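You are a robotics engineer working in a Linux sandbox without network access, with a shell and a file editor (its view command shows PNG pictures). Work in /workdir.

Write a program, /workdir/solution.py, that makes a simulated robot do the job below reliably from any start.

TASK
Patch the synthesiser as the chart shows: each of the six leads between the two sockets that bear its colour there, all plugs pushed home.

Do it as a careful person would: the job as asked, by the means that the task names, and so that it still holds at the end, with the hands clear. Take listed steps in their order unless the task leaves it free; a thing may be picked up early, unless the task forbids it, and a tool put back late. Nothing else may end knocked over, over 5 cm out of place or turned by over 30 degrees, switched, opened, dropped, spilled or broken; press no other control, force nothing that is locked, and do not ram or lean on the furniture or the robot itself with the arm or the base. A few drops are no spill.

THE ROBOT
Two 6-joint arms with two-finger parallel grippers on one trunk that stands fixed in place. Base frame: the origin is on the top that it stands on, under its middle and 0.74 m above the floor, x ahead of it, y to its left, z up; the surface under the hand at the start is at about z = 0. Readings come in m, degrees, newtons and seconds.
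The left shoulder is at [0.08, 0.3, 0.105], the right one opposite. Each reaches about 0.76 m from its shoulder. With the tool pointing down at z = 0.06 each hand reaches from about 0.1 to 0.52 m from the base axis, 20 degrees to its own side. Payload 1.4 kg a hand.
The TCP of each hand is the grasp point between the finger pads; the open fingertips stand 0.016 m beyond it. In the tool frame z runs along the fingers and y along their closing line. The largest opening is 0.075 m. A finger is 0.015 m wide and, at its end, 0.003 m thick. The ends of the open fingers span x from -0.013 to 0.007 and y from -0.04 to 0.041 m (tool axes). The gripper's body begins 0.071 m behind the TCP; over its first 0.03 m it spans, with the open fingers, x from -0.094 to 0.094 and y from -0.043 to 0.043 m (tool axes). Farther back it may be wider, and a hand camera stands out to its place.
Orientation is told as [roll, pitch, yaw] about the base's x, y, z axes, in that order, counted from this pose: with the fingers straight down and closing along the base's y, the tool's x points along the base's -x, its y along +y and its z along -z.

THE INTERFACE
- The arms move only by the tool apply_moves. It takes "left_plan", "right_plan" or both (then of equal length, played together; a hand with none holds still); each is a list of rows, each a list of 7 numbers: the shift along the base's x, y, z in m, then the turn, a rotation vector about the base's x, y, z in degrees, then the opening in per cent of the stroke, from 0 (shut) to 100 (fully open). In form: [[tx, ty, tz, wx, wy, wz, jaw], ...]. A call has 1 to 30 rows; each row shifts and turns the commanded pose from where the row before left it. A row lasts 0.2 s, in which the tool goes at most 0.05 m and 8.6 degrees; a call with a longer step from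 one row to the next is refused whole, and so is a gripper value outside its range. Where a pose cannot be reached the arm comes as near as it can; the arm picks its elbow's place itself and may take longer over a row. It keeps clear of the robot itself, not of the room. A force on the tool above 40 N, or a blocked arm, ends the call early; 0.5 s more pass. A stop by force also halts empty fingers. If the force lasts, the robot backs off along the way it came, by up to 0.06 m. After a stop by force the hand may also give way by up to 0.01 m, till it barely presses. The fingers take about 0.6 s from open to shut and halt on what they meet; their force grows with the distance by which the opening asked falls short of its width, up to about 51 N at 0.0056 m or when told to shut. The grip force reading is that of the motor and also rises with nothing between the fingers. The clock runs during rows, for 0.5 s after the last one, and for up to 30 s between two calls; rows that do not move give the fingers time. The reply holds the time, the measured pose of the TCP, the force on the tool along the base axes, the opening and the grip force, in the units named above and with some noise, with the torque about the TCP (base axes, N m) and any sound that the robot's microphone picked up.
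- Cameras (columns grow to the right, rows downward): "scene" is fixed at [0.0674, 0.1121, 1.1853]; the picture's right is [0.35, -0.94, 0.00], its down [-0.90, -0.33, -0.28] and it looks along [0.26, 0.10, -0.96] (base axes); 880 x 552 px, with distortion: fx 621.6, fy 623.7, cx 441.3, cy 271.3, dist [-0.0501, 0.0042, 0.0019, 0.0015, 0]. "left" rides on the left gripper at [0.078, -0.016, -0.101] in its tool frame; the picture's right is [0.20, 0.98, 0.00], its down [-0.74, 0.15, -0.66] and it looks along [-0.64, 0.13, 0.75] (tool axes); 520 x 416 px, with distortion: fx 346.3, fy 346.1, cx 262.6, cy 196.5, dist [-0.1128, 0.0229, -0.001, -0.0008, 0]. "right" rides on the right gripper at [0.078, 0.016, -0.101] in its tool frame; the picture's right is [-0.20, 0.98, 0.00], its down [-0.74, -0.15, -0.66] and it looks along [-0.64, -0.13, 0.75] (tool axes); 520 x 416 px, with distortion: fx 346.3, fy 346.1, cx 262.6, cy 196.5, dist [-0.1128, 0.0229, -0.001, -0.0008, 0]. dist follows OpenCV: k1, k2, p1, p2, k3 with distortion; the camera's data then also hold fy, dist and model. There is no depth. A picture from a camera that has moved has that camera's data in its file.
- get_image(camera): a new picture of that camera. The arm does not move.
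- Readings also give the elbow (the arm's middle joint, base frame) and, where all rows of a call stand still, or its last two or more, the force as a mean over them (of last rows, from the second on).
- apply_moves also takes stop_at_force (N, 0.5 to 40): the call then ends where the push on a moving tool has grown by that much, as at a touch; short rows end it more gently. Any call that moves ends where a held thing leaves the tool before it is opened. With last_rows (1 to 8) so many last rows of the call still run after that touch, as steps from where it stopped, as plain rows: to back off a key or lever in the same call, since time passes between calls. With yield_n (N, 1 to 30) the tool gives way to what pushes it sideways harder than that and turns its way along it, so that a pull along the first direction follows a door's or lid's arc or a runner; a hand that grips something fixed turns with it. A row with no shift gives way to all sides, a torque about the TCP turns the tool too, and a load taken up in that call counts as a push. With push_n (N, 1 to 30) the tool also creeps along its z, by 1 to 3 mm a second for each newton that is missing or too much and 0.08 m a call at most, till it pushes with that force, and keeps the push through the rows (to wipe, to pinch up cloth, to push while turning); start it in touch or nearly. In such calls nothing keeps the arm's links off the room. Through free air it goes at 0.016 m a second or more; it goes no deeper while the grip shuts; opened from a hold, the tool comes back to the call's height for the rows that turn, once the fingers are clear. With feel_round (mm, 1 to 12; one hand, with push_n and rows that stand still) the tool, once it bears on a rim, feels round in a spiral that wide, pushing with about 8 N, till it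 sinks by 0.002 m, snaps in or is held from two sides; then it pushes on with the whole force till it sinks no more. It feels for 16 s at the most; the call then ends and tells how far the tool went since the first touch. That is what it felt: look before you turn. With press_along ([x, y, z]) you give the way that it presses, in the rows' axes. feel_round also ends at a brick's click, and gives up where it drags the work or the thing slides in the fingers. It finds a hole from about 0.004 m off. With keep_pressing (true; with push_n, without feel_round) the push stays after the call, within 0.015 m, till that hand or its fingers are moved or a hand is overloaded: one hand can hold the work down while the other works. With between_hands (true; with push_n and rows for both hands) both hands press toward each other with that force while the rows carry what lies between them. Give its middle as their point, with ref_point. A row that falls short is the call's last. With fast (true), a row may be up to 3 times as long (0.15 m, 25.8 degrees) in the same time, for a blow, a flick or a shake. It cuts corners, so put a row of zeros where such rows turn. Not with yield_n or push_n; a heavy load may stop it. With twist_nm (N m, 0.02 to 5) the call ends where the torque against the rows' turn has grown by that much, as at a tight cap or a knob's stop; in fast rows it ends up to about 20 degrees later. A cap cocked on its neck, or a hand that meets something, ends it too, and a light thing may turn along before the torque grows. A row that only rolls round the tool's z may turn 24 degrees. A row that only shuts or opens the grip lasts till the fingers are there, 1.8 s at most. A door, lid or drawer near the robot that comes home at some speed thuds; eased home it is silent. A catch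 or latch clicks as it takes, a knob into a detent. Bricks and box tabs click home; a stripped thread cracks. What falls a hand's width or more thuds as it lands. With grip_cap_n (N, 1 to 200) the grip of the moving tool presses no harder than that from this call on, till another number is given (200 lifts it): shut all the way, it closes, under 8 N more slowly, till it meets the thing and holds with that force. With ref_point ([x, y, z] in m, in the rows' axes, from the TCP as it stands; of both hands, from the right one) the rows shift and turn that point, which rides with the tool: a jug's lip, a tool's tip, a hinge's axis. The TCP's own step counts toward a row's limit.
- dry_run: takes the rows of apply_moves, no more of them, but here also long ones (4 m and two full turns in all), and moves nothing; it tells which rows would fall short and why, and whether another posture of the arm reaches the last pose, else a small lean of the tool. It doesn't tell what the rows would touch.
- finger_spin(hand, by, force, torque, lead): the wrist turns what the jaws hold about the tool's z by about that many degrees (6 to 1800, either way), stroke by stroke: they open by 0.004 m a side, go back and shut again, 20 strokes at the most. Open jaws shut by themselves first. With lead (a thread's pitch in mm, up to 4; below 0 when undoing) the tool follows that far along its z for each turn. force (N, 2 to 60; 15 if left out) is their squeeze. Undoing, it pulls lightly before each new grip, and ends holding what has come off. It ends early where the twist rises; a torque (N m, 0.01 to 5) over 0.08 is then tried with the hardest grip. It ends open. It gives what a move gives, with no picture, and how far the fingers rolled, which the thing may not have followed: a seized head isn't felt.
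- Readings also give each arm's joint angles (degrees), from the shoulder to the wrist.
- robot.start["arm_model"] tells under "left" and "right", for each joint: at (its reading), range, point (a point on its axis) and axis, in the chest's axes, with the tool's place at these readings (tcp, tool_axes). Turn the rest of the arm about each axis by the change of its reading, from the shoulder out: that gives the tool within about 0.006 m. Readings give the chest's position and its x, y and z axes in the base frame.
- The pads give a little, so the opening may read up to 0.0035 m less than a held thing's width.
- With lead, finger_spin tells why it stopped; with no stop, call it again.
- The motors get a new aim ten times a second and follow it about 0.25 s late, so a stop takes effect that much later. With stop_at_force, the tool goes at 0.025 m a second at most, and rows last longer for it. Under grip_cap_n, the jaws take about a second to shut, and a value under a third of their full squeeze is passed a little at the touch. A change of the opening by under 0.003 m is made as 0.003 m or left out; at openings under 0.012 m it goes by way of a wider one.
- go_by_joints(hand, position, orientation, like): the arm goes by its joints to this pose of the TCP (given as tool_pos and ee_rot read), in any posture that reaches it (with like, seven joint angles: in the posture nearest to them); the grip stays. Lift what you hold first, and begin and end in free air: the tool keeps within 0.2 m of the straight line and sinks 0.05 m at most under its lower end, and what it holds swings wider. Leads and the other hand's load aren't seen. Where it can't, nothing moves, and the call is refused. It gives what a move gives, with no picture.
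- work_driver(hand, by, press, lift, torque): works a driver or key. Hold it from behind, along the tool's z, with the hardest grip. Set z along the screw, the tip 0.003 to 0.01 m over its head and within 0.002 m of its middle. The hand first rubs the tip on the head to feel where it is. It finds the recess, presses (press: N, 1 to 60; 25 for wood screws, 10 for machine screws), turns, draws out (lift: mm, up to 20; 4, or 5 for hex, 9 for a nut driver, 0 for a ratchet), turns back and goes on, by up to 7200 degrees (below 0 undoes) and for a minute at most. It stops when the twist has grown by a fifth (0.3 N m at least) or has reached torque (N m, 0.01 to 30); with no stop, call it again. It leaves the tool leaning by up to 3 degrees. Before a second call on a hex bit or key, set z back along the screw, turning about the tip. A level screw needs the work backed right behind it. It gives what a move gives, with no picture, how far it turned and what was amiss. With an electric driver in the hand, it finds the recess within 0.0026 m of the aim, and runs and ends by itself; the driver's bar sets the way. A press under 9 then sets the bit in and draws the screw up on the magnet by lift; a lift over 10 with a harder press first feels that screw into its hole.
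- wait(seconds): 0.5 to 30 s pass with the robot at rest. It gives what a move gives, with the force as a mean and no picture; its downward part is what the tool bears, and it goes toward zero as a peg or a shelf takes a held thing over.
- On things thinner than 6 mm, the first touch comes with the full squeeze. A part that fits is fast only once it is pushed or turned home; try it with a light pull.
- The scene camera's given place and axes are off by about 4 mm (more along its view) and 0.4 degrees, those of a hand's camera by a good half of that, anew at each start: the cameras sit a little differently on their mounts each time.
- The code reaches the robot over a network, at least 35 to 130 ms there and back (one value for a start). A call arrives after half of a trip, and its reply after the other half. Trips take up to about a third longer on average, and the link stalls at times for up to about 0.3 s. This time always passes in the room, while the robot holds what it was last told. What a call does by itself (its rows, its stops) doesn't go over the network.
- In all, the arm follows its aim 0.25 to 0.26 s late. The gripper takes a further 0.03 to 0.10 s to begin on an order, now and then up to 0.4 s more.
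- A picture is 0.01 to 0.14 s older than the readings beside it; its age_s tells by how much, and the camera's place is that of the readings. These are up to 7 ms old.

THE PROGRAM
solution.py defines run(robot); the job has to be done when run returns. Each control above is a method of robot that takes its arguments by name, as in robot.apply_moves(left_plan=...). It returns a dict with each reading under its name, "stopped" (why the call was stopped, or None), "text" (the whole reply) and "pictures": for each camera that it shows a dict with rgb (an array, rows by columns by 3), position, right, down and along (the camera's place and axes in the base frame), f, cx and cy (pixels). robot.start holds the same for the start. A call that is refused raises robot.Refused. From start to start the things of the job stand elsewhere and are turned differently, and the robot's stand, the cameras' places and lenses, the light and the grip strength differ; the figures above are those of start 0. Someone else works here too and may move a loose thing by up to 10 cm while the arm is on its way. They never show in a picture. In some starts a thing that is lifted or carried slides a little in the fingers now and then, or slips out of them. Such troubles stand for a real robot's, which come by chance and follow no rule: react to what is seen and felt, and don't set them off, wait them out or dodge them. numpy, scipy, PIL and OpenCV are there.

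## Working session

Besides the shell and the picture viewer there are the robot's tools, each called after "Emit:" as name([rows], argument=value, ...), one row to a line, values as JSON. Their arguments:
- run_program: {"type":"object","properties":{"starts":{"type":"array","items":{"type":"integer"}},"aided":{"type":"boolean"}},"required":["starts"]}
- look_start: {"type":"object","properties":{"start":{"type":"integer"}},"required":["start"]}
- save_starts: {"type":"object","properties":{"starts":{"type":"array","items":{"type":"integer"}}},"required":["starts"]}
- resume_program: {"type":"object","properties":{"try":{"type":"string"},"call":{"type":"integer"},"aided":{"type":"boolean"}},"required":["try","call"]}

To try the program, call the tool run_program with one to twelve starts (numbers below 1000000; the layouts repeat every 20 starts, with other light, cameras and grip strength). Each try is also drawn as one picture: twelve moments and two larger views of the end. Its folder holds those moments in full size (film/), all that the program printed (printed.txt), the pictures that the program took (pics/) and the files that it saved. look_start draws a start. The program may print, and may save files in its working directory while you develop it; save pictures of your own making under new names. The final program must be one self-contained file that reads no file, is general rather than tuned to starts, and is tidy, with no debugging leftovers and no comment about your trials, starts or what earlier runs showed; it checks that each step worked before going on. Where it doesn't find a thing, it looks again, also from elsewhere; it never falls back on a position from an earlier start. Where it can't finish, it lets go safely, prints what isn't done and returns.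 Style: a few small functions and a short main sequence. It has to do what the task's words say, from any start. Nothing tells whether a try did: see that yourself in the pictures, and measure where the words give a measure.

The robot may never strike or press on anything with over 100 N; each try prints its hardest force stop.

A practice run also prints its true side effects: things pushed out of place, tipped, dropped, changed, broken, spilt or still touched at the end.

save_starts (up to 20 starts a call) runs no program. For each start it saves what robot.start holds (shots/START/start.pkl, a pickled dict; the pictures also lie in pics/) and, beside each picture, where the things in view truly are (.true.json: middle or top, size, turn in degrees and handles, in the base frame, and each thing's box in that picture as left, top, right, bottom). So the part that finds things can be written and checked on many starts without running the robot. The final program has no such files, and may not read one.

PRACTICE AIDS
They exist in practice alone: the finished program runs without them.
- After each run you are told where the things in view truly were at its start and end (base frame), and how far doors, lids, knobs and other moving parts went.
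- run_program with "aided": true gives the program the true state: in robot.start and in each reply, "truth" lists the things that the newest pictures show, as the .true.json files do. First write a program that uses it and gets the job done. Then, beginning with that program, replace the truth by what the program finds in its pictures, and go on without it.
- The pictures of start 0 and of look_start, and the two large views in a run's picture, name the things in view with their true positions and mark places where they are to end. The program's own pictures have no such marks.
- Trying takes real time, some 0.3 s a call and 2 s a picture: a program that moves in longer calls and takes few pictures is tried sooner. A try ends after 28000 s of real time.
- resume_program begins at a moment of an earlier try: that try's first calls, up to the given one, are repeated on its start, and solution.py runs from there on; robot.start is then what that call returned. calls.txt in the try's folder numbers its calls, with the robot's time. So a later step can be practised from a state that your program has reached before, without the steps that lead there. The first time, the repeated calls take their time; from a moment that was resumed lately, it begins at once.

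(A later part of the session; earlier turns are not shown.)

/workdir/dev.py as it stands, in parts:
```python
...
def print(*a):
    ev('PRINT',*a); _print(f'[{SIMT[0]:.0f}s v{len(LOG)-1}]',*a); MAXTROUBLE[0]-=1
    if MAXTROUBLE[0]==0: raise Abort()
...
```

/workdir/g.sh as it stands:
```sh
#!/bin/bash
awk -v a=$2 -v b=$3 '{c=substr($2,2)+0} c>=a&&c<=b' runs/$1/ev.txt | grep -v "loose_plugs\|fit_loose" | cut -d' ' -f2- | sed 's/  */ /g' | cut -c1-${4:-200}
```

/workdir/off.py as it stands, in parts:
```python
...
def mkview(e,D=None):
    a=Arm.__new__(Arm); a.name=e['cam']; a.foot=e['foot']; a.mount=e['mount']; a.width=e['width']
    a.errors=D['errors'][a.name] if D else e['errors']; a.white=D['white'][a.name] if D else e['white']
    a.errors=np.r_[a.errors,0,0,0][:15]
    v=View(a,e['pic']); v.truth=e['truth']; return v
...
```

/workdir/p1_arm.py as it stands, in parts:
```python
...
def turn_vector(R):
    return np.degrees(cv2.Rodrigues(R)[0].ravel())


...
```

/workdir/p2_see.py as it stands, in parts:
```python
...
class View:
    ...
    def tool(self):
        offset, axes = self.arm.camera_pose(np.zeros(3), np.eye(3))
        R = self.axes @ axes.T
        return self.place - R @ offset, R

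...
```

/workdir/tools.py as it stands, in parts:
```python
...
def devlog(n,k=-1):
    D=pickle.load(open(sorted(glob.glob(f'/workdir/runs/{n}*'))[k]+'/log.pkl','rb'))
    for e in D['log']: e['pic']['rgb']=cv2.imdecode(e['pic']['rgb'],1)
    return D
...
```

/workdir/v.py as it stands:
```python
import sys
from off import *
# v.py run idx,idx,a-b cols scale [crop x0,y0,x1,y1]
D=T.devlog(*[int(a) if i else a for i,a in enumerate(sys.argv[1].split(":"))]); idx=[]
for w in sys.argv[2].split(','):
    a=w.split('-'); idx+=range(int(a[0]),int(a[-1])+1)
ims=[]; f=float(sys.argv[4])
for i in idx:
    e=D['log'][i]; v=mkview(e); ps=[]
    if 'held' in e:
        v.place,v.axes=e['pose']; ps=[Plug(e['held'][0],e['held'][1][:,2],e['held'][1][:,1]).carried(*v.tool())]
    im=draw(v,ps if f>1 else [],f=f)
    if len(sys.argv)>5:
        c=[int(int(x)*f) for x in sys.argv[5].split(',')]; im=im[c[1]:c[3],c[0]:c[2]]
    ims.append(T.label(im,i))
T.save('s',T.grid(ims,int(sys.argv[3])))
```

```bash
cd /workdir && ./g.sh 055_start213 275 361 120 | grep -v refit | cut -d' ' -f2,4- ; echo; ./g.sh 055_start219 385 458 120 | cut -d' ' -f2,4-
```

```text
v68 left w0.0114
v69 T8/z110 yellow [ 0.9 -0.3 -0.1] tip(3, 0)[ -3.1 -10.6 29. ] sw3
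v70 T5/z87 yellow [ 1. -0.5 -0. ] tip(3, 0)[-6.7 -3. 5.3] sw1
v71 T5/z86 yellow [ 1. -0.4 0. ] tip(3, 0)[-4.3 -0.7 4.7] sw1
v72 T4/z88 yellow [ 1. -0.4 -0. ] tip(3, 0)[5. 2.4 6.8] sw-1
v73 T3/z86 yellow [ 1. -0.5 0. ] tip(3, 0)[2.6 3.6 4.4] sw-1
v73 14 5.2: 3.6/11 False
v74 T6/z86 yellow [-2.6 0.7 14.4] tip(3, 0)[15.1 11.3 0. ] sw-2 PANEL
v75 T5/z95 yellow [-2.3 0.2 14.6] tip(3, 0)[-3.3 1.2 8.7] sw-0
v76 T5/z93 yellow [-2.4 0.2 14.6] tip(3, 0)[-1.4 0.9 6.9] sw-0
v77 T5/z89 yellow [-2.4 0.2 14.6] tip(3, 0)[-0.4 0.3 3.1] sw-0
v77 14 3.8: -0.9/10 False
v78 T5/z86 yellow [-2.2 0.2 14.1] tip(3, 0)[0.6 0. 0. ] sw-0 PANEL
v79 T4/z95 yellow [-2.2 0.3 14.1] tip(3, 0)[-5.1 0.5 9. ] sw-0
v80 T4/z93 yellow [-2.1 0.3 14.1] tip(3, 0)[-2. 0.2 7.2] sw-0
v81 T4/z89 yellow [-2.1 0.3 14.2] tip(3, 0)[-2.6 0.3 3.4] sw-0
v81 14 4.0: -0.4/8 False
v82 T4/z86 yellow [-2.2 0.3 14.1] tip(3, 0)[-0.9 0.3 -0. ] sw-0 PANEL
v83 T4/z96 yellow [-2.3 0.4 14.1] tip(3, 0)[-0.9 0.4 10.3] sw0
v84 T4/z92 yellow [-2.2 0.4 14.1] tip(3, 0)[1.4 0. 5.9] sw0
v84 14 6.9: -0.2/8 False
v85 T4/z86 yellow [-2.1 0.5 14. ] tip(3, 0)[1.7 0. 0. ] sw0 PANEL
v86 T6/z94 yellow [-2. 0.4 14.1] tip(3, 0)[-3.1 0.3 8.4] sw0
v87 T6/z95 yellow [-2.1 0.5 14. ] tip(3, 0)[3.8 0.8 9.1] sw-0
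v88 T5/z86 yellow [-2.1 0.6 14. ] tip(3, 0)[-2.9 1.8 0.5] sw-0
v89 T5/z90 yellow [-2. 0.9 14.1] tip(3, 0)[1. 1.6 4.2] sw-0
v89 14 3.6: -0.0/10 False
v90 T5/z86 yellow [-2.2 0.5 14.3] tip(3, 0)[-1.6 1.5 0. ] sw-0 PANEL
v91 T5/z98 yellow [-2.3 0.4 14.3] tip(3, 0)[-1.9 -1.1 11.8] sw0
v92 T5/z90 yellow [-2.1 0.5 14.4] tip(3, 0)[-1.6 -1.4 3.9] sw0
v93 T5/z88 yellow [-2.1 0.6 14.4] tip(3, 0)[-1.6 -1.3 2.5] sw0
v94 T4/z88 yellow [-2. 0.6 14.4] tip(3, 0)[-0.7 -1.4 2.2] sw0
v94 14 2.9: -0.7/12 False
v95 T4/z86 yellow [-2. 0.7 14.2] tip(3, 0)[ 1.3 -1.6 0. ] sw0 PANEL
v96 T4/z93 yellow [-2. 0.5 14.2] tip(3, 0)[-6.9 1.4 7. ] sw-0
v97 T4/z93 yellow [-2. 0.5 14.2] tip(3, 0)[-5.7 1.3 7.1] sw-0
v98 T4/z91 yellow [-2. 0.6 14.2] tip(3, 0)[-2.4 0.9 4.6] sw-0
v99 T4/z88 yellow [-2.1 0.7 14.2] tip(3, 0)[-3.9 1.1 2.1] sw-0
v99 14 3.2: -0.3/10 False
v100 T4/z86 yellow [-2. 0.8 14.3] tip(3, 0)[-2. 0. 0.] sw0 PANEL
v101 T3/z96 yellow [-2.2 0.8 14.2] tip(3, 0)[ 0.8 -0.4 10.5] sw0
v102 T3/z92 yellow [-2.2 0.8 14.2] tip(3, 0)[ 3.2 -0.5 6.6] sw0
v103 T3/z89 yellow [-2. 0.8 14.3] tip(3, 0)[ 2.1 -0.4 3.3] sw0
v103 14 4.0: -0.3/11 False
v104 T4/z86 yellow [-2.1 0.9 14.3] tip(3, 0)[ 2.9 -0.5 -0. ] sw-0 PANEL
v104 Lead between sockets (0, 1) and (3, 0): the pin did not go into the socket.

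v104 T0/z118 blue [ 0.4 -0.3 -0.5] tip(1, 1)[-2.8 -0.6 31.1] sw0
v105 T1/z96 blue [ 0.4 -0.5 -0.4] tip(1, 1)[-1.7 0.8 9.1] sw-0
v106 T1/z93 blue [ 0.4 -0.4 -0.5] tip(1, 1)[-1.4 0.8 6.2] sw-0
v106 14 5.5: -2.6/9 False
v107 T2/z86 blue [ 1.3 -0.5 -2.1] tip(1, 1)[-3.3 0.6 0. ] sw0 PANEL
v108 T1/z98 blue [ 1.3 -0.7 -2.1] tip(1, 1)[-1.2 0.8 12.2] sw-0
v109 T1/z92 blue [ 1.4 -0.7 -2. ] tip(1, 1)[0.4 0.2 5.9] sw-0
v110 T1/z89 blue [ 1.3 -0.6 -2.1] tip(1, 1)[-0.6 0.7 2.9] sw-0
v110 14 2.0: -1.5/10 False
v111 T2/z86 blue [ 1.4 -0.5 -2.2] tip(1, 1)[ 3.5 -0.9 -0. ] sw-0 PANEL
v112 T0/z96 blue [ 1.4 -0.7 -2.2] tip(1, 1)[-3.3 1.1 9.7] sw0
v113 T1/z92 blue [ 1.3 -0.6 -2.2] tip(1, 1)[-1.9 0.6 6.5] sw0
v113 14 5.7: -4.3/6 False
v114 T2/z83 blue [ 3.6 -1. -6.2] tip(1, 1)[-1.9 0.6 0. ] sw0 PANEL
v115 T1/z96 blue [ 3.5 -1. -6.3] tip(1, 1)[-0.4 -0.2 13.4] sw0
v116 T2/z90 blue [ 3.6 -0.9 -6.2] tip(1, 1)[ 4.9 -1.8 7.7] sw-0
v117 T3/z89 blue [ 3.7 -0.9 -6.1] tip(1, 1)[ 5.5 -2.1 6.6] sw-0
v118 T3/z86 blue [ 3.7 -1. -6.1] tip(1, 1)[ 3. -1.2 3. ] sw0
v118 14 2.2: 1.7/10 False
v119 T4/z86 blue [ 1.3 -0.5 -2. ] tip(1, 1)[ 5.6 -1.7 0. ] sw-0 PANEL
v120 T0/z96 blue [ 1.3 -0.6 -2.1] tip(1, 1)[-0.8 1.1 9.5] sw-0
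v121 T0/z91 blue [ 1.3 -0.6 -2.1] tip(1, 1)[-0.3 1.8 5.5] sw-0
v121 14 4.6: -1.7/10 False
v122 T1/z86 blue [ 1.4 -0.6 -2.2] tip(1, 1)[-0.1 2. -0. ] sw-0 PANEL
v123 T0/z97 blue [ 1.3 -0.7 -2.2] tip(1, 1)[-2.8 -0.9 10.6] sw1
v124 T1/z93 blue [ 1.3 -0.6 -2.2] tip(1, 1)[-1.3 -1.6 7.4] sw1
v125 T1/z89 blue [ 1.4 -0.6 -2.1] tip(1, 1)[-2.2 -1.2 2.5] sw1
v126 T0/z88 blue [ 1.4 -0.6 -2.1] tip(1, 1)[-2. -1.2 1.8] sw1
v126 14 2.1: -1.5/8 False
v127 T2/z86 blue [ 1.4 -0.5 -2.1] tip(1, 1)[ 5.1 -3.8 0. ] sw1 PANEL
v128 T0/z96 blue [ 1.3 -0.6 -2.1] tip(1, 1)[-4.4 -0.1 9.8] sw1
v129 T1/z93 blue [ 1.3 -0.6 -2.1] tip(1, 1)[-4.1 1.8 6.9] sw0
v129 14 6.3: -1.2/9 False
v130 T1/z86 blue [ 1.3 -0.6 -2.1] tip(1, 1)[-2.9 1.4 0. ] sw0 PANEL
v131 T1/z99 blue [ 1.3 -0.6 -2.1] tip(1, 1)[ 1.7 -1.3 13.2] sw0
v132 T1/z94 blue [ 1.3 -0.6 -2.1] tip(1, 1)[ 2.1 -1.5 7.6] sw0
v133 T1/z89 blue [ 1.4 -0.6 -2. ] tip(1, 1)[ 3.3 -1.7 3. ] sw0
v134 T1/z89 blue [ 1.4 -0.6 -2. ] tip(1, 1)[ 3.1 -1.6 2.5] sw0
v134 14 1.3: -1.7/10 False
v135 T2/z86 blue [ 1.3 -0.6 -2.1] tip(1, 1)[ 5.4 -0.8 0. ] sw-0 PANEL
v135 Lead between sockets (4, 0) and (1, 1): the pin did not go into the socket.
```

```bash
cd /workdir && python3 v.py 055_start213 69,70,72,73,74,77 3 2 130,20,390,280
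```

```text
(no output)
```

View /workdir/tmp/s.png

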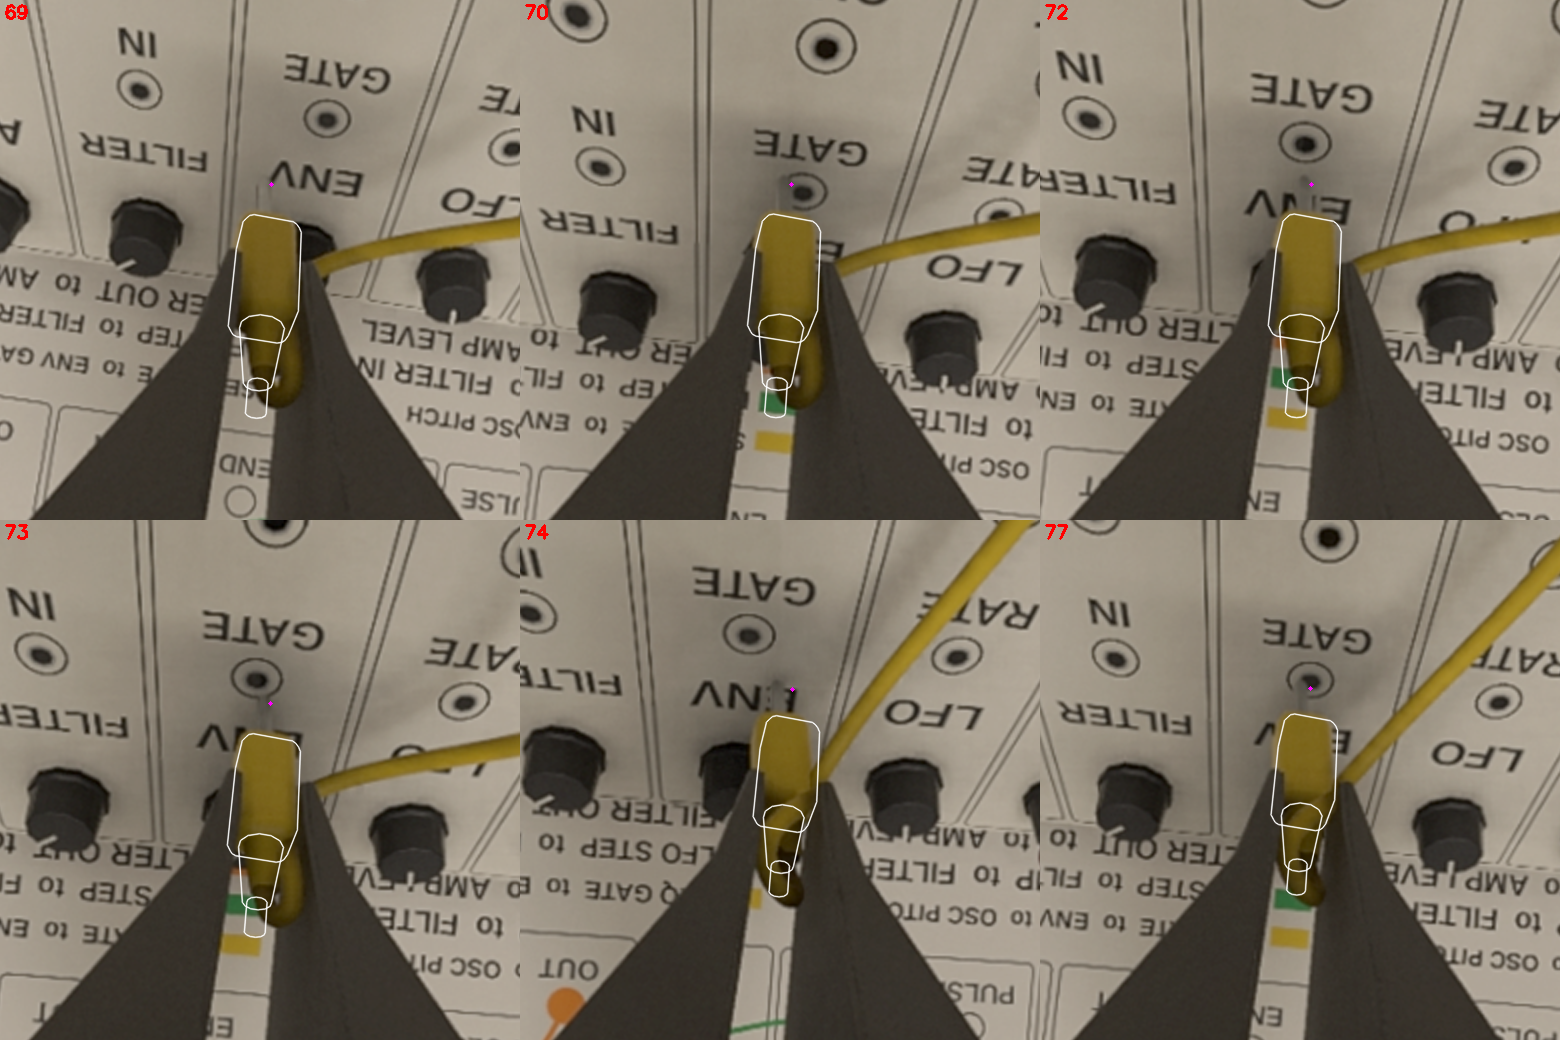

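```bash
cd /workdir && cat > e60.py <<'E'
from off import *
import sys
D=T.devlog(sys.argv[1])
for i in range(int(sys.argv[2]),int(sys.argv[3])+1):
    e=D['log'][i]; v=mkview(e)
    if 'pose' not in e: continue
    p0,R0=v.tool(); v.place,v.axes=e['pose']; p1,R1=v.tool()
    print(i,e['call'],'P' if e['on_panel'] else ' ',(v.read[0]*1000).round(1),((p1-p0)*1000).round(1),turn_vector(R1@R0.T).round(1),round(e['pic'].get('age_s',0),2),e['force'])
E
python3 e60.py 055_start216 117 152; python3 e60.py 055_start219 104 135
```

```text
117 385   [402.7  23.  112.3] [-1.2  0.2 -0.7] [ 0.3  0.2 -0. ] 0.11 [2.9, -3.7, 0.8]
118 387   [401.1  22.4  94.4] [-0.9  0.9 -0.9] [0.4 0.2 0. ] 0.1 [2.6, -1.8, 1.0]
119 389   [402.7  21.1  94.5] [-1.1  1.1 -0.9] [ 0.4  0.4 -0. ] 0.12 [11.9, -7.7, 3.6]
120 391 P [403.4  20.7  85.7] [-0.8  1.  -0.4] [0.3 0.1 0. ] 0.11 [2.0, -1.8, 4.0]
121 394   [402.7  19.8  95.9] [-0.7  1.2 -0.5] [0.2 0.1 0.1] 0.1 [-0.9, 0.5, 1.3]
122 396   [403.7  19.5  93.4] [-0.9  0.9 -0.9] [ 0.2  0.2 -0. ] 0.11 [-2.5, 1.7, -1.1]
123 398   [404.3  19.2  89.8] [-1.1  0.8 -0.6] [ 0.3  0.2 -0. ] 0.11 [0.0, 0.1, 0.0]
124 400   [404.2  18.9  89.4] [-0.8  1.1 -0.6] [ 0.3  0.2 -0. ] 0.11 [0.5, -0.6, 1.7]
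125 402 P [404.2  20.4  84.6] [-1.2  0.9 -0.1] [ 0.3  0.1 -0. ] 0.1 [-3.0, 2.2, 3.3]
126 405   [404.2  21.4  92.8] [-2.   0.6 -0.6] [ 0.5  0.3 -0.1] 0.1 [9.3, -7.2, 4.3]
127 407   [403.3  20.5  90.5] [-0.6  1.  -1.1] [0.3 0.2 0. ] 0.1 [3.9, -3.3, 2.1]
128 409   [404.   20.3  90.3] [-0.8  0.8 -0.9] [ 0.3  0.2 -0. ] 0.1 [-2.8, 1.6, -0.5]
129 411 P [403.6  20.2  81.8] [-0.9  1.2 -0.3] [0.3 0.2 0. ] 0.09 [5.2, -5.0, 9.2]
130 414   [406.   17.6  90.1] [-0.5  1.6 -0.7] [0.3 0.2 0.1] 0.12 [-3.1, 2.5, -1.8]
131 416   [408.9  14.4  90.1] [-0.2  2.  -0.6] [0.3 0.2 0.1] 0.12 [-3.8, 3.2, -1.1]
132 418   [408.7  14.   89.8] [-0.1  2.3 -0.5] [0.4 0.2 0.2] 0.1 [1.9, -0.8, 3.6]
133 420   [408.4  14.4  89.6] [ 0.   2.1 -0.3] [0.3 0.2 0.2] 0.12 [3.6, -1.2, 6.6]
134 423 P [408.   14.   88.9] [-0.1  2.5  0.2] [0.4 0.1 0.2] 0.1 [1.8, -0.4, 8.4]
135 426   [399.2  21.5  93. ] [-1.5  0.2 -1. ] [ 0.3  0.2 -0.1] 0.11 [3.0, -3.1, 1.7]
136 428   [406.1  22.3 101.1] [-1.7 -0.2 -0.9] [ 0.3  0.2 -0.1] 0.12 [0.7, -1.6, -0.2]
137 430   [404.4  25.   90.3] [-1.6  0.3 -0.9] [ 0.4  0.2 -0. ] 0.11 [6.1, -5.0, 3.3]
138 432   [403.9  24.   92.2] [-0.8  1.1 -0.8] [0.3 0.2 0. ] 0.11 [-0.7, 0.8, -0.6]
139 435 P [404.8  22.1  89.3] [-0.5  1.7 -0. ] [0.3 0.2 0.1] 0.12 [2.5, 0.1, 6.3]
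140 438   [398.1  21.2  94.3] [-0.4  1.9 -1. ] [0.3 0.2 0.1] 0.1 [3.7, -2.2, 0.6]
141 440   [401.   18.4 101.5] [-0.4  1.7  0.5] [0.1 0.2 0.1] 0.11 [-9.7, 9.9, -4.7]
142 442   [398.7  19.8  90.5] [-0.3  1.7 -1.1] [0.3 0.3 0.1] 0.1 [9.5, -5.6, 3.5]
143 444   [400.5  21.1  91.6] [-1.7  0.1 -0.3] [ 0.3  0.2 -0.1] 0.12 [-7.1, 5.3, -4.7]
144 447 P [401.8  21.3  89.4] [-1.8  0.4  0. ] [ 0.2  0.1 -0.1] 0.12 [1.7, -1.3, 7.3]
145 450   [396.9  24.8  94.4] [-1.3  0.3 -1. ] [ 0.3  0.2 -0. ] 0.1 [3.2, -2.0, 1.7]
146 452   [401.3  23.9 100.2] [-2.1  0.  -0.6] [ 0.2  0.2 -0.1] 0.11 [-3.6, 2.0, -1.1]
147 454   [401.1  26.8  92.8] [-1.7  0.1 -0.6] [ 0.3  0.2 -0.1] 0.1 [1.9, -2.7, 2.9]
148 456   [400.9  26.2  93. ] [-1.3  0.5 -0.7] [ 0.2  0.2 -0.1] 0.12 [-2.8, 1.4, -1.3]
149 459 P [401.   24.   89.4] [-0.4  1.9 -0. ] [0.2 0.1 0.1] 0.1 [1.8, -3.0, 7.6]
150 462   [400.4  22.1 100.9] [-0.5  1.4 -0.9] [0.2 0.2 0.1] 0.12 [0.6, -0.2, 1.1]
151 464   [403.7  19.2  93.8] [-1.1  0.7  0.2] [0.2 0.2 0.1] 0.1 [-6.3, 4.8, -1.7]
152 466 P [403.5  17.9  89.3] [-0.6  1.5 -0.1] [0.3 0.2 0.1] 0.12 [3.2, -2.9, 6.9]
104 385   [331.9 197.4 119.3] [-1.3  0.1  0.3] [-0.   0.1  0. ] 0.04 [2.0, -0.2, 1.4]
105 387   [332.6 197.8  97.3] [-1.   1.1  0.4] [-0.1  0.1  0.1] 0.03 [4.2, -0.8, 3.6]
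106 389   [332.8 197.7  94.3] [-1.   1.1  0.6] [-0.1  0.1  0.1] 0.02 [0.9, 0.3, 1.5]
107 391 P [332.  198.1  86.4] [-1.2  0.1  1.1] [-0.1  0.  -0. ] 0.04 [3.0, -1.7, 8.6]
108 394   [334.9 198.7  98.8] [-1.5 -0.1  0.6] [-0.   0.  -0.1] 0.04 [-1.1, 0.0, 0.8]
109 396   [336.  197.1  92.6] [-1.   0.8  0.7] [-0.   0.   0.1] 0.04 [0.3, 0.0, 1.4]
110 398   [335.1 197.6  89.8] [-1.   0.7  0.4] [-0.1  0.1  0. ] 0.05 [-0.8, 0.7, 0.4]
111 400 P [338.5 195.8  86.3] [-0.8  1.   1.1] [-0.1 -0.   0.1] 0.03 [1.5, 0.0, 10.1]
112 403   [332.7 198.4  96.4] [-1.   0.3  0.5] [ 0.   0.1 -0.1] 0.04 [2.8, -0.7, 1.9]
113 405   [334.3 198.   93.1] [-1.4  0.2  0.6] [-0.   0.1 -0.1] 0.05 [1.2, -0.1, 0.7]
114 407 P [336.7 196.9  83.3] [-1.   0.6  0.8] [-0.  0.  0.] 0.04 [0.7, 0.7, 5.5]
115 410   [338.7 196.4  96.6] [-1.2  0.4  0.7] [-0.1  0.1  0. ] 0.05 [-0.2, -0.6, -0.2]
116 412   [343.6 195.   91.3] [-1.1  0.2  0.6] [-0. -0. -0.] 0.03 [1.9, 0.0, 3.5]
117 414   [343.7 194.8  90.3] [-1.1  0.3  0.9] [-0. -0.  0.] 0.04 [1.8, -0.7, 5.0]
118 416   [341.  195.4  86.9] [-1.   0.6  0.8] [-0.1 -0.   0. ] 0.04 [2.3, -0.2, 4.6]
119 419 P [340.2 196.5  86.3] [-1.3 -0.   1.5] [-0.1 -0.1 -0. ] 0.05 [1.8, -1.1, 10.4]
120 422   [335.4 199.1  96.1] [-1.3 -0.4  0.6] [-0.   0.  -0.1] 0.04 [2.2, -0.7, 0.6]
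121 424   [335.5 198.9  92.3] [-1.   0.4  0.3] [-0.   0.1  0. ] 0.04 [6.4, -0.3, 2.5]
122 426 P [336.1 199.6  85.9] [-1.4 -0.1  1.3] [-0.   0.  -0.1] 0.05 [2.1, -3.1, 9.7]
123 429   [333.1 195.4  97.4] [-1.   1.4  0.4] [-0.   0.1  0.1] 0.03 [1.7, -0.1, 0.9]
124 431   [334.6 195.9  93.8] [-1.2  0.3  0.9] [ 0.1 -0.  -0. ] 0.04 [0.2, -0.6, 2.4]
125 433   [333.9 196.2  89.4] [-1.3  0.2  0.4] [-0.   0.1 -0. ] 0.02 [-3.4, 0.6, -0.2]
126 435   [333.9 196.4  88.4] [-1.1  0.   0.7] [-0.   0.  -0.1] 0.05 [-1.9, 0.0, -0.1]
127 438 P [340.4 194.5  86.2] [-1.3 -0.3  1.4] [-0.1 -0.  -0.1] 0.05 [-1.4, -0.3, 8.3]
128 441   [331.9 197.8  96.6] [-1.4 -0.2  0.4] [-0.   0.1 -0.1] 0.05 [2.3, -1.4, 1.9]
129 443   [332.  199.7  93.6] [-1.4 -0.2  0.6] [-0.1  0.1 -0. ] 0.02 [0.2, -0.7, 0.5]
130 445 P [332.8 198.1  86.2] [-1.2  1.   1.1] [-0.   0.   0.1] 0.03 [2.2, -0.3, 8.6]
131 448   [337.4 196.1  99.8] [-1.1  0.4  0.7] [-0.1  0.1 -0. ] 0.04 [-0.6, 0.1, 1.1]
132 450   [338.  196.1  94.5] [-1.3  0.2  0.4] [-0.1  0.1 -0. ] 0.05 [-0.3, -0.3, 0.6]
133 452   [339.2 196.4  89.7] [-1.4 -0.4  0.7] [-0.1 -0.  -0.1] 0.05 [0.9, -0.4, 2.1]
134 454   [339.  196.8  89.3] [-1.4 -0.6  0.7] [-0.1  0.  -0.1] 0.02 [2.9, -2.0, 2.4]
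135 457 P [340.7 197.1  86.4] [-1.4  0.   1.1] [-0. -0. -0.] 0.05 [1.8, -0.4, 10.3]
```

```bash
cd /workdir && python3 sum.py 055_start201 | cut -c1-250 | tail -5; grep -n "purple (3, 1)" runs/055_start201/ev.txt | cut -c1-100; grep "gap_under (3, 1)\|inspect" runs/055_start201/ev.txt | cut -c1-120; cat e30.py; grep -h "  ! " runs/055*/ev.txt | grep -v "snap" | cut -c1-330 | head -30
```

```text
c604 orange: v159[310 -130 15] h-120 d-2 La-75 M147.....-4.6 push3 s-0.9 g1.5 => (42) 1436/3576
c669 purple: v173[391 -400 2] h-179 d2 Ra114 M407....-3.4 push11 s0.2 g5.5 push20! g3.5 push20! g3.5 => (51) 1624/4223
c779 purple: v186[240 -234 12] h-108 d13 v187lL(2,2,-3)t10m.57 La-45 M130 lw118....0.5|(1.6,-1.1)....0.3|(3.8,-3.0).b..-0.3|b...-0.7|b....-7.5 push3 s-0.6 g2.0 => (31) 1803/4862
 INSPECT redo {(5, 1)} n12 <pop> pull1 UNPLUG.....-3.6 push5 s0.8 g5.0 <stopped in row 3 (left hand): the force on the too> g5.0 push20! g2.0 => (51) 1953/5314
 INSPECT redo set() n12
396:1803/4862 c885 v215 plug_in ===== purple (3, 1)
1803/4862 c885 v215 gap_under (3, 1) 2.0 T2
1807/4867 c887 v216 gap_under (3, 1) 0.0 T2
1843/4908 c898 v221 inspect redo {(5, 1)} n12
1957/5320 c978 v230 gap_under (3, 1) 1.5 T2
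1977/5339 c984 v233 inspect redo set() n12
import sys,glob,re,pickle
from off import *
for d in sorted(glob.glob(f'runs/{sys.argv[1]}*')):
    D=pickle.load(open(d+'/log.pkl','rb')); s=mksynth(D); print('##',d)
    H={}
    for i,e in enumerate(D['log']):
        for so,c in e['plugged'].items():
            tr=[t for t in e['truth'] or [] if t['name']==cname(c)+' plug' and distance(t['centre'][:2],s.socket(so)[:2])<0.015]
            if tr:
                z=(round(tr[0]['centre'][2]*1000,1),tr[0].get('tilt'))
                h=H.setdefault((cname(c),so),[])
                if not h or abs(h[-1][1][0]-z[0])>0.25: h.append((i,z))
    for k,h in H.items(): print('  ',k,' '.join(f'v{i}:{z[0]}/{z[1]}' for i,z in h))
1859/4945 c904 v221   ! None ['heard: pop']
1913/5167 c945 v227   ! stopped in row 3 (left hand): the force on the tool passed its limit at 40 N (the readings are from after the stop); the commanded pose is now the measured one ['stopped in row 3 (left hand): the force on the tool passed its limit at 40 N (the readings are from after the stop); the commanded pose is now t
1384/3498 c643 v159   ! stopped in row 3 (right hand): the held thing left the tool; the commanded pose is now the measured one ['heard: thud', 'stopped in row 3 (right hand): the held thing left the tool; the commanded pose is now the measured one'] [0.3362, -0.0947, 0.2127] [-46.6, -24.8, 14.7] [0.0, -1.1, 2.6] [0.3604, -0.131
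1617/4428 c804 v201   ! stopped in row 1 (right hand): the held thing left the tool; the commanded pose is now the measured one ['stopped in row 1 (right hand): the held thing left the tool; the commanded pose is now the measured one'] [0.2025, 0.4596, 0.2464] [3.8, -35.4, 39.9] [1.1, -0.3, -1.0] [0.4701, -0.2962, 0.0257] [1.8, 
1639/4352 c820 v223   ! stopped in row 13 (right hand): the held thing left the tool; the commanded pose is now the measured one ['heard: thud', 'stopped in row 13 (right hand): the held thing left the tool; the commanded pose is now the measured one'] [0.2178, 0.451, 0.2361] [-2.8, -32.7, 49.1] [0.4, -0.5, 0.0] [0.3743, -0.2776
```

```bash
cd /workdir && python3 e30.py 055_start201; ./g.sh 055_start201 730 990 260 | grep -v "refit\|held_plug\|gap_under ([0-4], [02]\|gap_under ([0-24], 1"
```

```text
## runs/055_start201
   ('red', (0, 0)) v30:72.0/1
   ('red', (1, 0)) v46:72.0/1
   ('yellow', (0, 1)) v63:72.0/1
   ('yellow', (3, 0)) v82:72.0/1
   ('blue', (4, 0)) v98:72.0/1
   ('blue', (1, 1)) v112:72.0/0
   ('green', (2, 2)) v126:72.0/1 v131:73.0/1 v138:72.0/1 v139:73.0/1 v196:72.0/0 v197:73.0/0 v201:72.0/0 v202:73.0/0 v206:72.0/0 v207:73.0/0 v210:72.0/0 v211:73.0/0 v215:72.0/0
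   ('green', (4, 1)) v143:72.0/0
   ('purple', (5, 1)) v181:75.0/2 v182:74.0/2 v227:75.0/1 v229:72.0/0
   ('purple', (3, 1)) v215:74.0/2
c748 v181 rock 19 -8.5: -11.5/13 -12.0/14 -12.8/14 -13.2/16 -13.8/19 -14.0/19 -14.0/22 -14.0/20 -13.8/20 -14.0/18 -14.4/18 -14.4/17 -14.4/19 -12.6/18 -12.8/16 -12.7/16 -12.6/21 -12.7/18 -13.2/18 -14.0/18 False
c752 v182 gap_under (5, 1) 3.5 T2
c752 v182 let_go 3.5
c755 v182 grip left w0.0112
c775 v182 rock 19 -10.2: -12.0/13 -13.3/17 -13.6/15 -14.1/18 -14.4/19 -14.6/16 -14.8/20 -14.7/20 -14.6/19 -14.9/16 -15.2/18 -15.4/17 -15.3/18 -15.2/18 -15.2/18 -14.1/19 -13.8/21 -14.1/20 -13.9/20 -14.7/22 False
c779 v183 gap_under (5, 1) 3.5 T2
c779 v183 let_go 3.5
c779 v183 plug_in ===== purple (5, 1)
c779 v183 ----- start purple
c786 v185 measure ok [ 239. -227. 8.] h-113 d11
c796 v187 grip left w0.0112
c797 v187 take left a-45 l0 w0.0112
c797 v187 best_meetings span130 [350. 0. 220.] h-57 d5 [350. 0. 220.] h-109 d38
c806 v189 grip right w0.0022
c817 v191 grip left w0.0118
c829 v195 rock 14 4.4: 0.5/10 False
c841 v200 rock 14 2.9: 0.3/10 False
c853 v205 rock 14 3.8: -0.3/11 False
c862 v209 rock 14 3.6: -0.7/9 False
c874 v214 rock 14 3.0: -7.5/8 False
c877 v214 ! None ['heard: snap']
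c877 v214 rock 19 -7.5: -11.4/14 -12.6/18 -14.2/16 True
c881 v214 rock 19 -14.2: -14.1/12 -14.7/16 -14.6/21 -14.8/18 False
c885 v215 gap_under (3, 1) 2.0 T2
c885 v215 let_go 2.0
c885 v215 plug_in ===== purple (3, 1)
c887 v216 gap_under (3, 1) 0.0 T2
c887 v216 gap_under (5, 1) 5.0 T2
c887 v216 gap_under (5, 0) 1.0
c889 v217 gap_under (5, 1) inf T2
c891 v218 gap_under (5, 1) inf T2
c893 v219 gap_under (5, 1) inf T2
c895 v220 gap_under (5, 1) inf T2
c898 v221 gap_under (5, 1) 6.0 T2
c898 v221 inspect redo {(5, 1)} n12
c903 v221 grip left w0.0112
c904 v221 ! None ['heard: pop']
c904 v221 rock -14 -9.5: 4.3/-2 True
c904 v221 unplug (5, 1)
c916 v226 rock 14 3.7: -3.6/5 False
c921 v226 ! None ['heard: snap']
c921 v226 rock 19 -3.6: -6.0/12 -7.1/15 -8.8/11 -9.1/15 -10.8/18 True
c925 v226 rock 19 -10.8: -10.1/10 -10.6/15 -9.8/17 -10.0/15 False
c929 v227 gap_under (5, 1) 5.0 T3
c929 v227 let_go 5.0
c932 v227 grip left w0.0112
c945 v227 ! stopped in row 3 (left hand): the force on the tool passed its limit at 40 N (the readings are from after the stop); the commanded pose is now the measured one ['stopped in row 3 (left hand): the force on the tool passed its limit at 40 N (the read
c949 v228 gap_under (5, 1) 5.0 T3
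c949 v228 let_go 5.0
c952 v228 grip left w0.0112
c972 v228 rock 19 -8.7: -10.9/12 -11.8/16 -12.3/12 -13.1/17 -13.6/20 -13.9/19 -14.4/19 -14.0/20 -14.1/19 -13.6/18 -13.9/17 -14.1/15 -14.6/17 -14.6/20 -14.5/19 -14.3/17 -14.3/20 -14.8/16 -14.9/19 -15.7/20 False
c976 v229 gap_under (5, 1) 2.0 T0
c976 v229 let_go 2.0
c976 v229 plug_in ===== purple (5, 1)
c978 v230 gap_under (3, 1) 1.5 T2
c978 v230 gap_under (5, 1) 2.0 T0
c978 v230 gap_under (5, 0) inf
c980 v231 gap_under (5, 0) inf
c982 v232 gap_under (5, 0) inf
c984 v233 gap_under (5, 0) -1.0
c984 v233 inspect redo set() n12
```

```bash
cd /workdir && ./g.sh 055_start202 612 650 200;  ./g.sh 055_start213 790 810 200; ./g.sh 055_start219 800 825 200
```

```text
c614 v152 ! None ['heard: snap']
c614 v152 rock 19 -7.3: -9.8/19 -10.0/18 -14.6/14 True
c618 v152 rock 19 -14.6: -15.5/17 -15.5/22 -14.7/20 -15.2/17 False
c622 v153 gap_under (4, 2) 0.5
c622 v153 let_go 0.5
c622 v153 plug_in ===== orange (4, 2)
c622 v153 ----- start purple
c627 v155 measure ok [ 422. -271. 4.] h-150 d-2
c630 v156 refit rL d[0.4 0.6 0.6] t5 m0.80 [ 422. -272. 4.] h-149 d-7 err[ 2. -3. 2.] T90/210 q[-14 31 -4 71 36 -37]
c632 v157 refit rL d[ 0.2 -0.6 0.2] t2 m0.86 [ 421. -272. 4.] h-150 d-5 err[ 3. -3. 2.] T90/210 q[ 1 16 16 48 9 -27]
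c635 v157 grip right w0.0015
c636 v157 take right a114 l0 w0.0015
c636 v157 best_meetings span275 [ 350. -100. 170.] h-76 d48
c640 v158 refit lH d[ 2.9 -1.5 -11.1] t2 m0.90 [352. -98. 184.] h-76 d50 err[ 1. -3. -6.] T40/-87 q[-69 -4 29 -1 40 -62]
c642 v159 refit lH d[ 0.4 -2.2 -0.9] t1 m0.77 [354. -97. 185.] h-77 d48 err[ 2. -4. -7.] T39/-88 q[-50 7 2 30 -2 -56]
c643 v159 ! stopped in row 3 (right hand): the held thing left the tool; the commanded pose is now the measured one ['heard: thud', 'stopped in row 3 (right hand): the held thing left the tool; the co
c643 v159 PRINT Lead between sockets (3, 1) and (5, 1): the left arm stopped short.
c650 v159 lay right a114 at [348. 10. 15.]
c650 v159 ----- start purple
c791 v197 gap_under (4, 2) 1.5
c791 v197 let_go 1.5
c791 v197 plug_in ===== orange (4, 2)
c791 v197 ----- start purple
c796 v199 measure ok [ 493. -286. 5.] h-159 d-0
c799 v200 refit rL d[ 0.1 2.6 -0.4] t5 m0.76 [ 494. -288. 4.] h-158 d-5 err[ 1. 1. -2.] T90/202 q[-17 34 -7 59 40 -28]
c801 v201 refit rL d[ 0.2 -2.3 0.1] t2 m0.85 [ 494. -286. 4.] h-159 d-3 err[ 2. -2. -2.] T90/202 q[ -2 23 6 42 11 -21]
c804 v201 ! stopped in row 1 (right hand): the held thing left the tool; the commanded pose is now the measured one ['stopped in row 1 (right hand): the held thing left the tool; the commanded pose is
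c804 v201 PRINT Lead between sockets (3, 1) and (5, 1): the right arm stopped short.
c806 v201 ----- start purple
c801 v218 rock 19 -14.3: -13.8/12 -14.3/16 -13.8/20 -14.6/12 False
c805 v219 gap_under (4, 2) 2.0
c805 v219 let_go 2.0
c805 v219 plug_in ===== orange (4, 2)
c805 v219 ----- start purple
c810 v221 measure ok [ 379. -382. 8.] h177 d-0
c813 v222 refit rL d[0.3 1.5 1.5] t2 m0.88 [ 377. -384. 8.] h177 d1 err[-2. 1. 1.] T90/176 q[-13 25 0 70 -2 -9]
c815 v223 refit rL d[0.5 0.4 1. ] t10 m0.80 [ 376. -384. 7.] h174 d-9 err[-1. 1. 2.] T90/176 q[-18 -7 42 28 6 -12]
c818 v223 grip right w0.0017
c819 v223 take right a114 l0 w0.0017
c819 v223 best_meetings span384 [ 350. -100. 220.] h-74 d40
c820 v223 ! stopped in row 13 (right hand): the held thing left the tool; the commanded pose is now the measured one ['heard: thud', 'stopped in row 13 (right hand): the held thing left the tool; the 
c820 v223 PRINT Lead between sockets (3, 1) and (5, 1): the right arm stopped short.
c822 v223 ----- start purple
```

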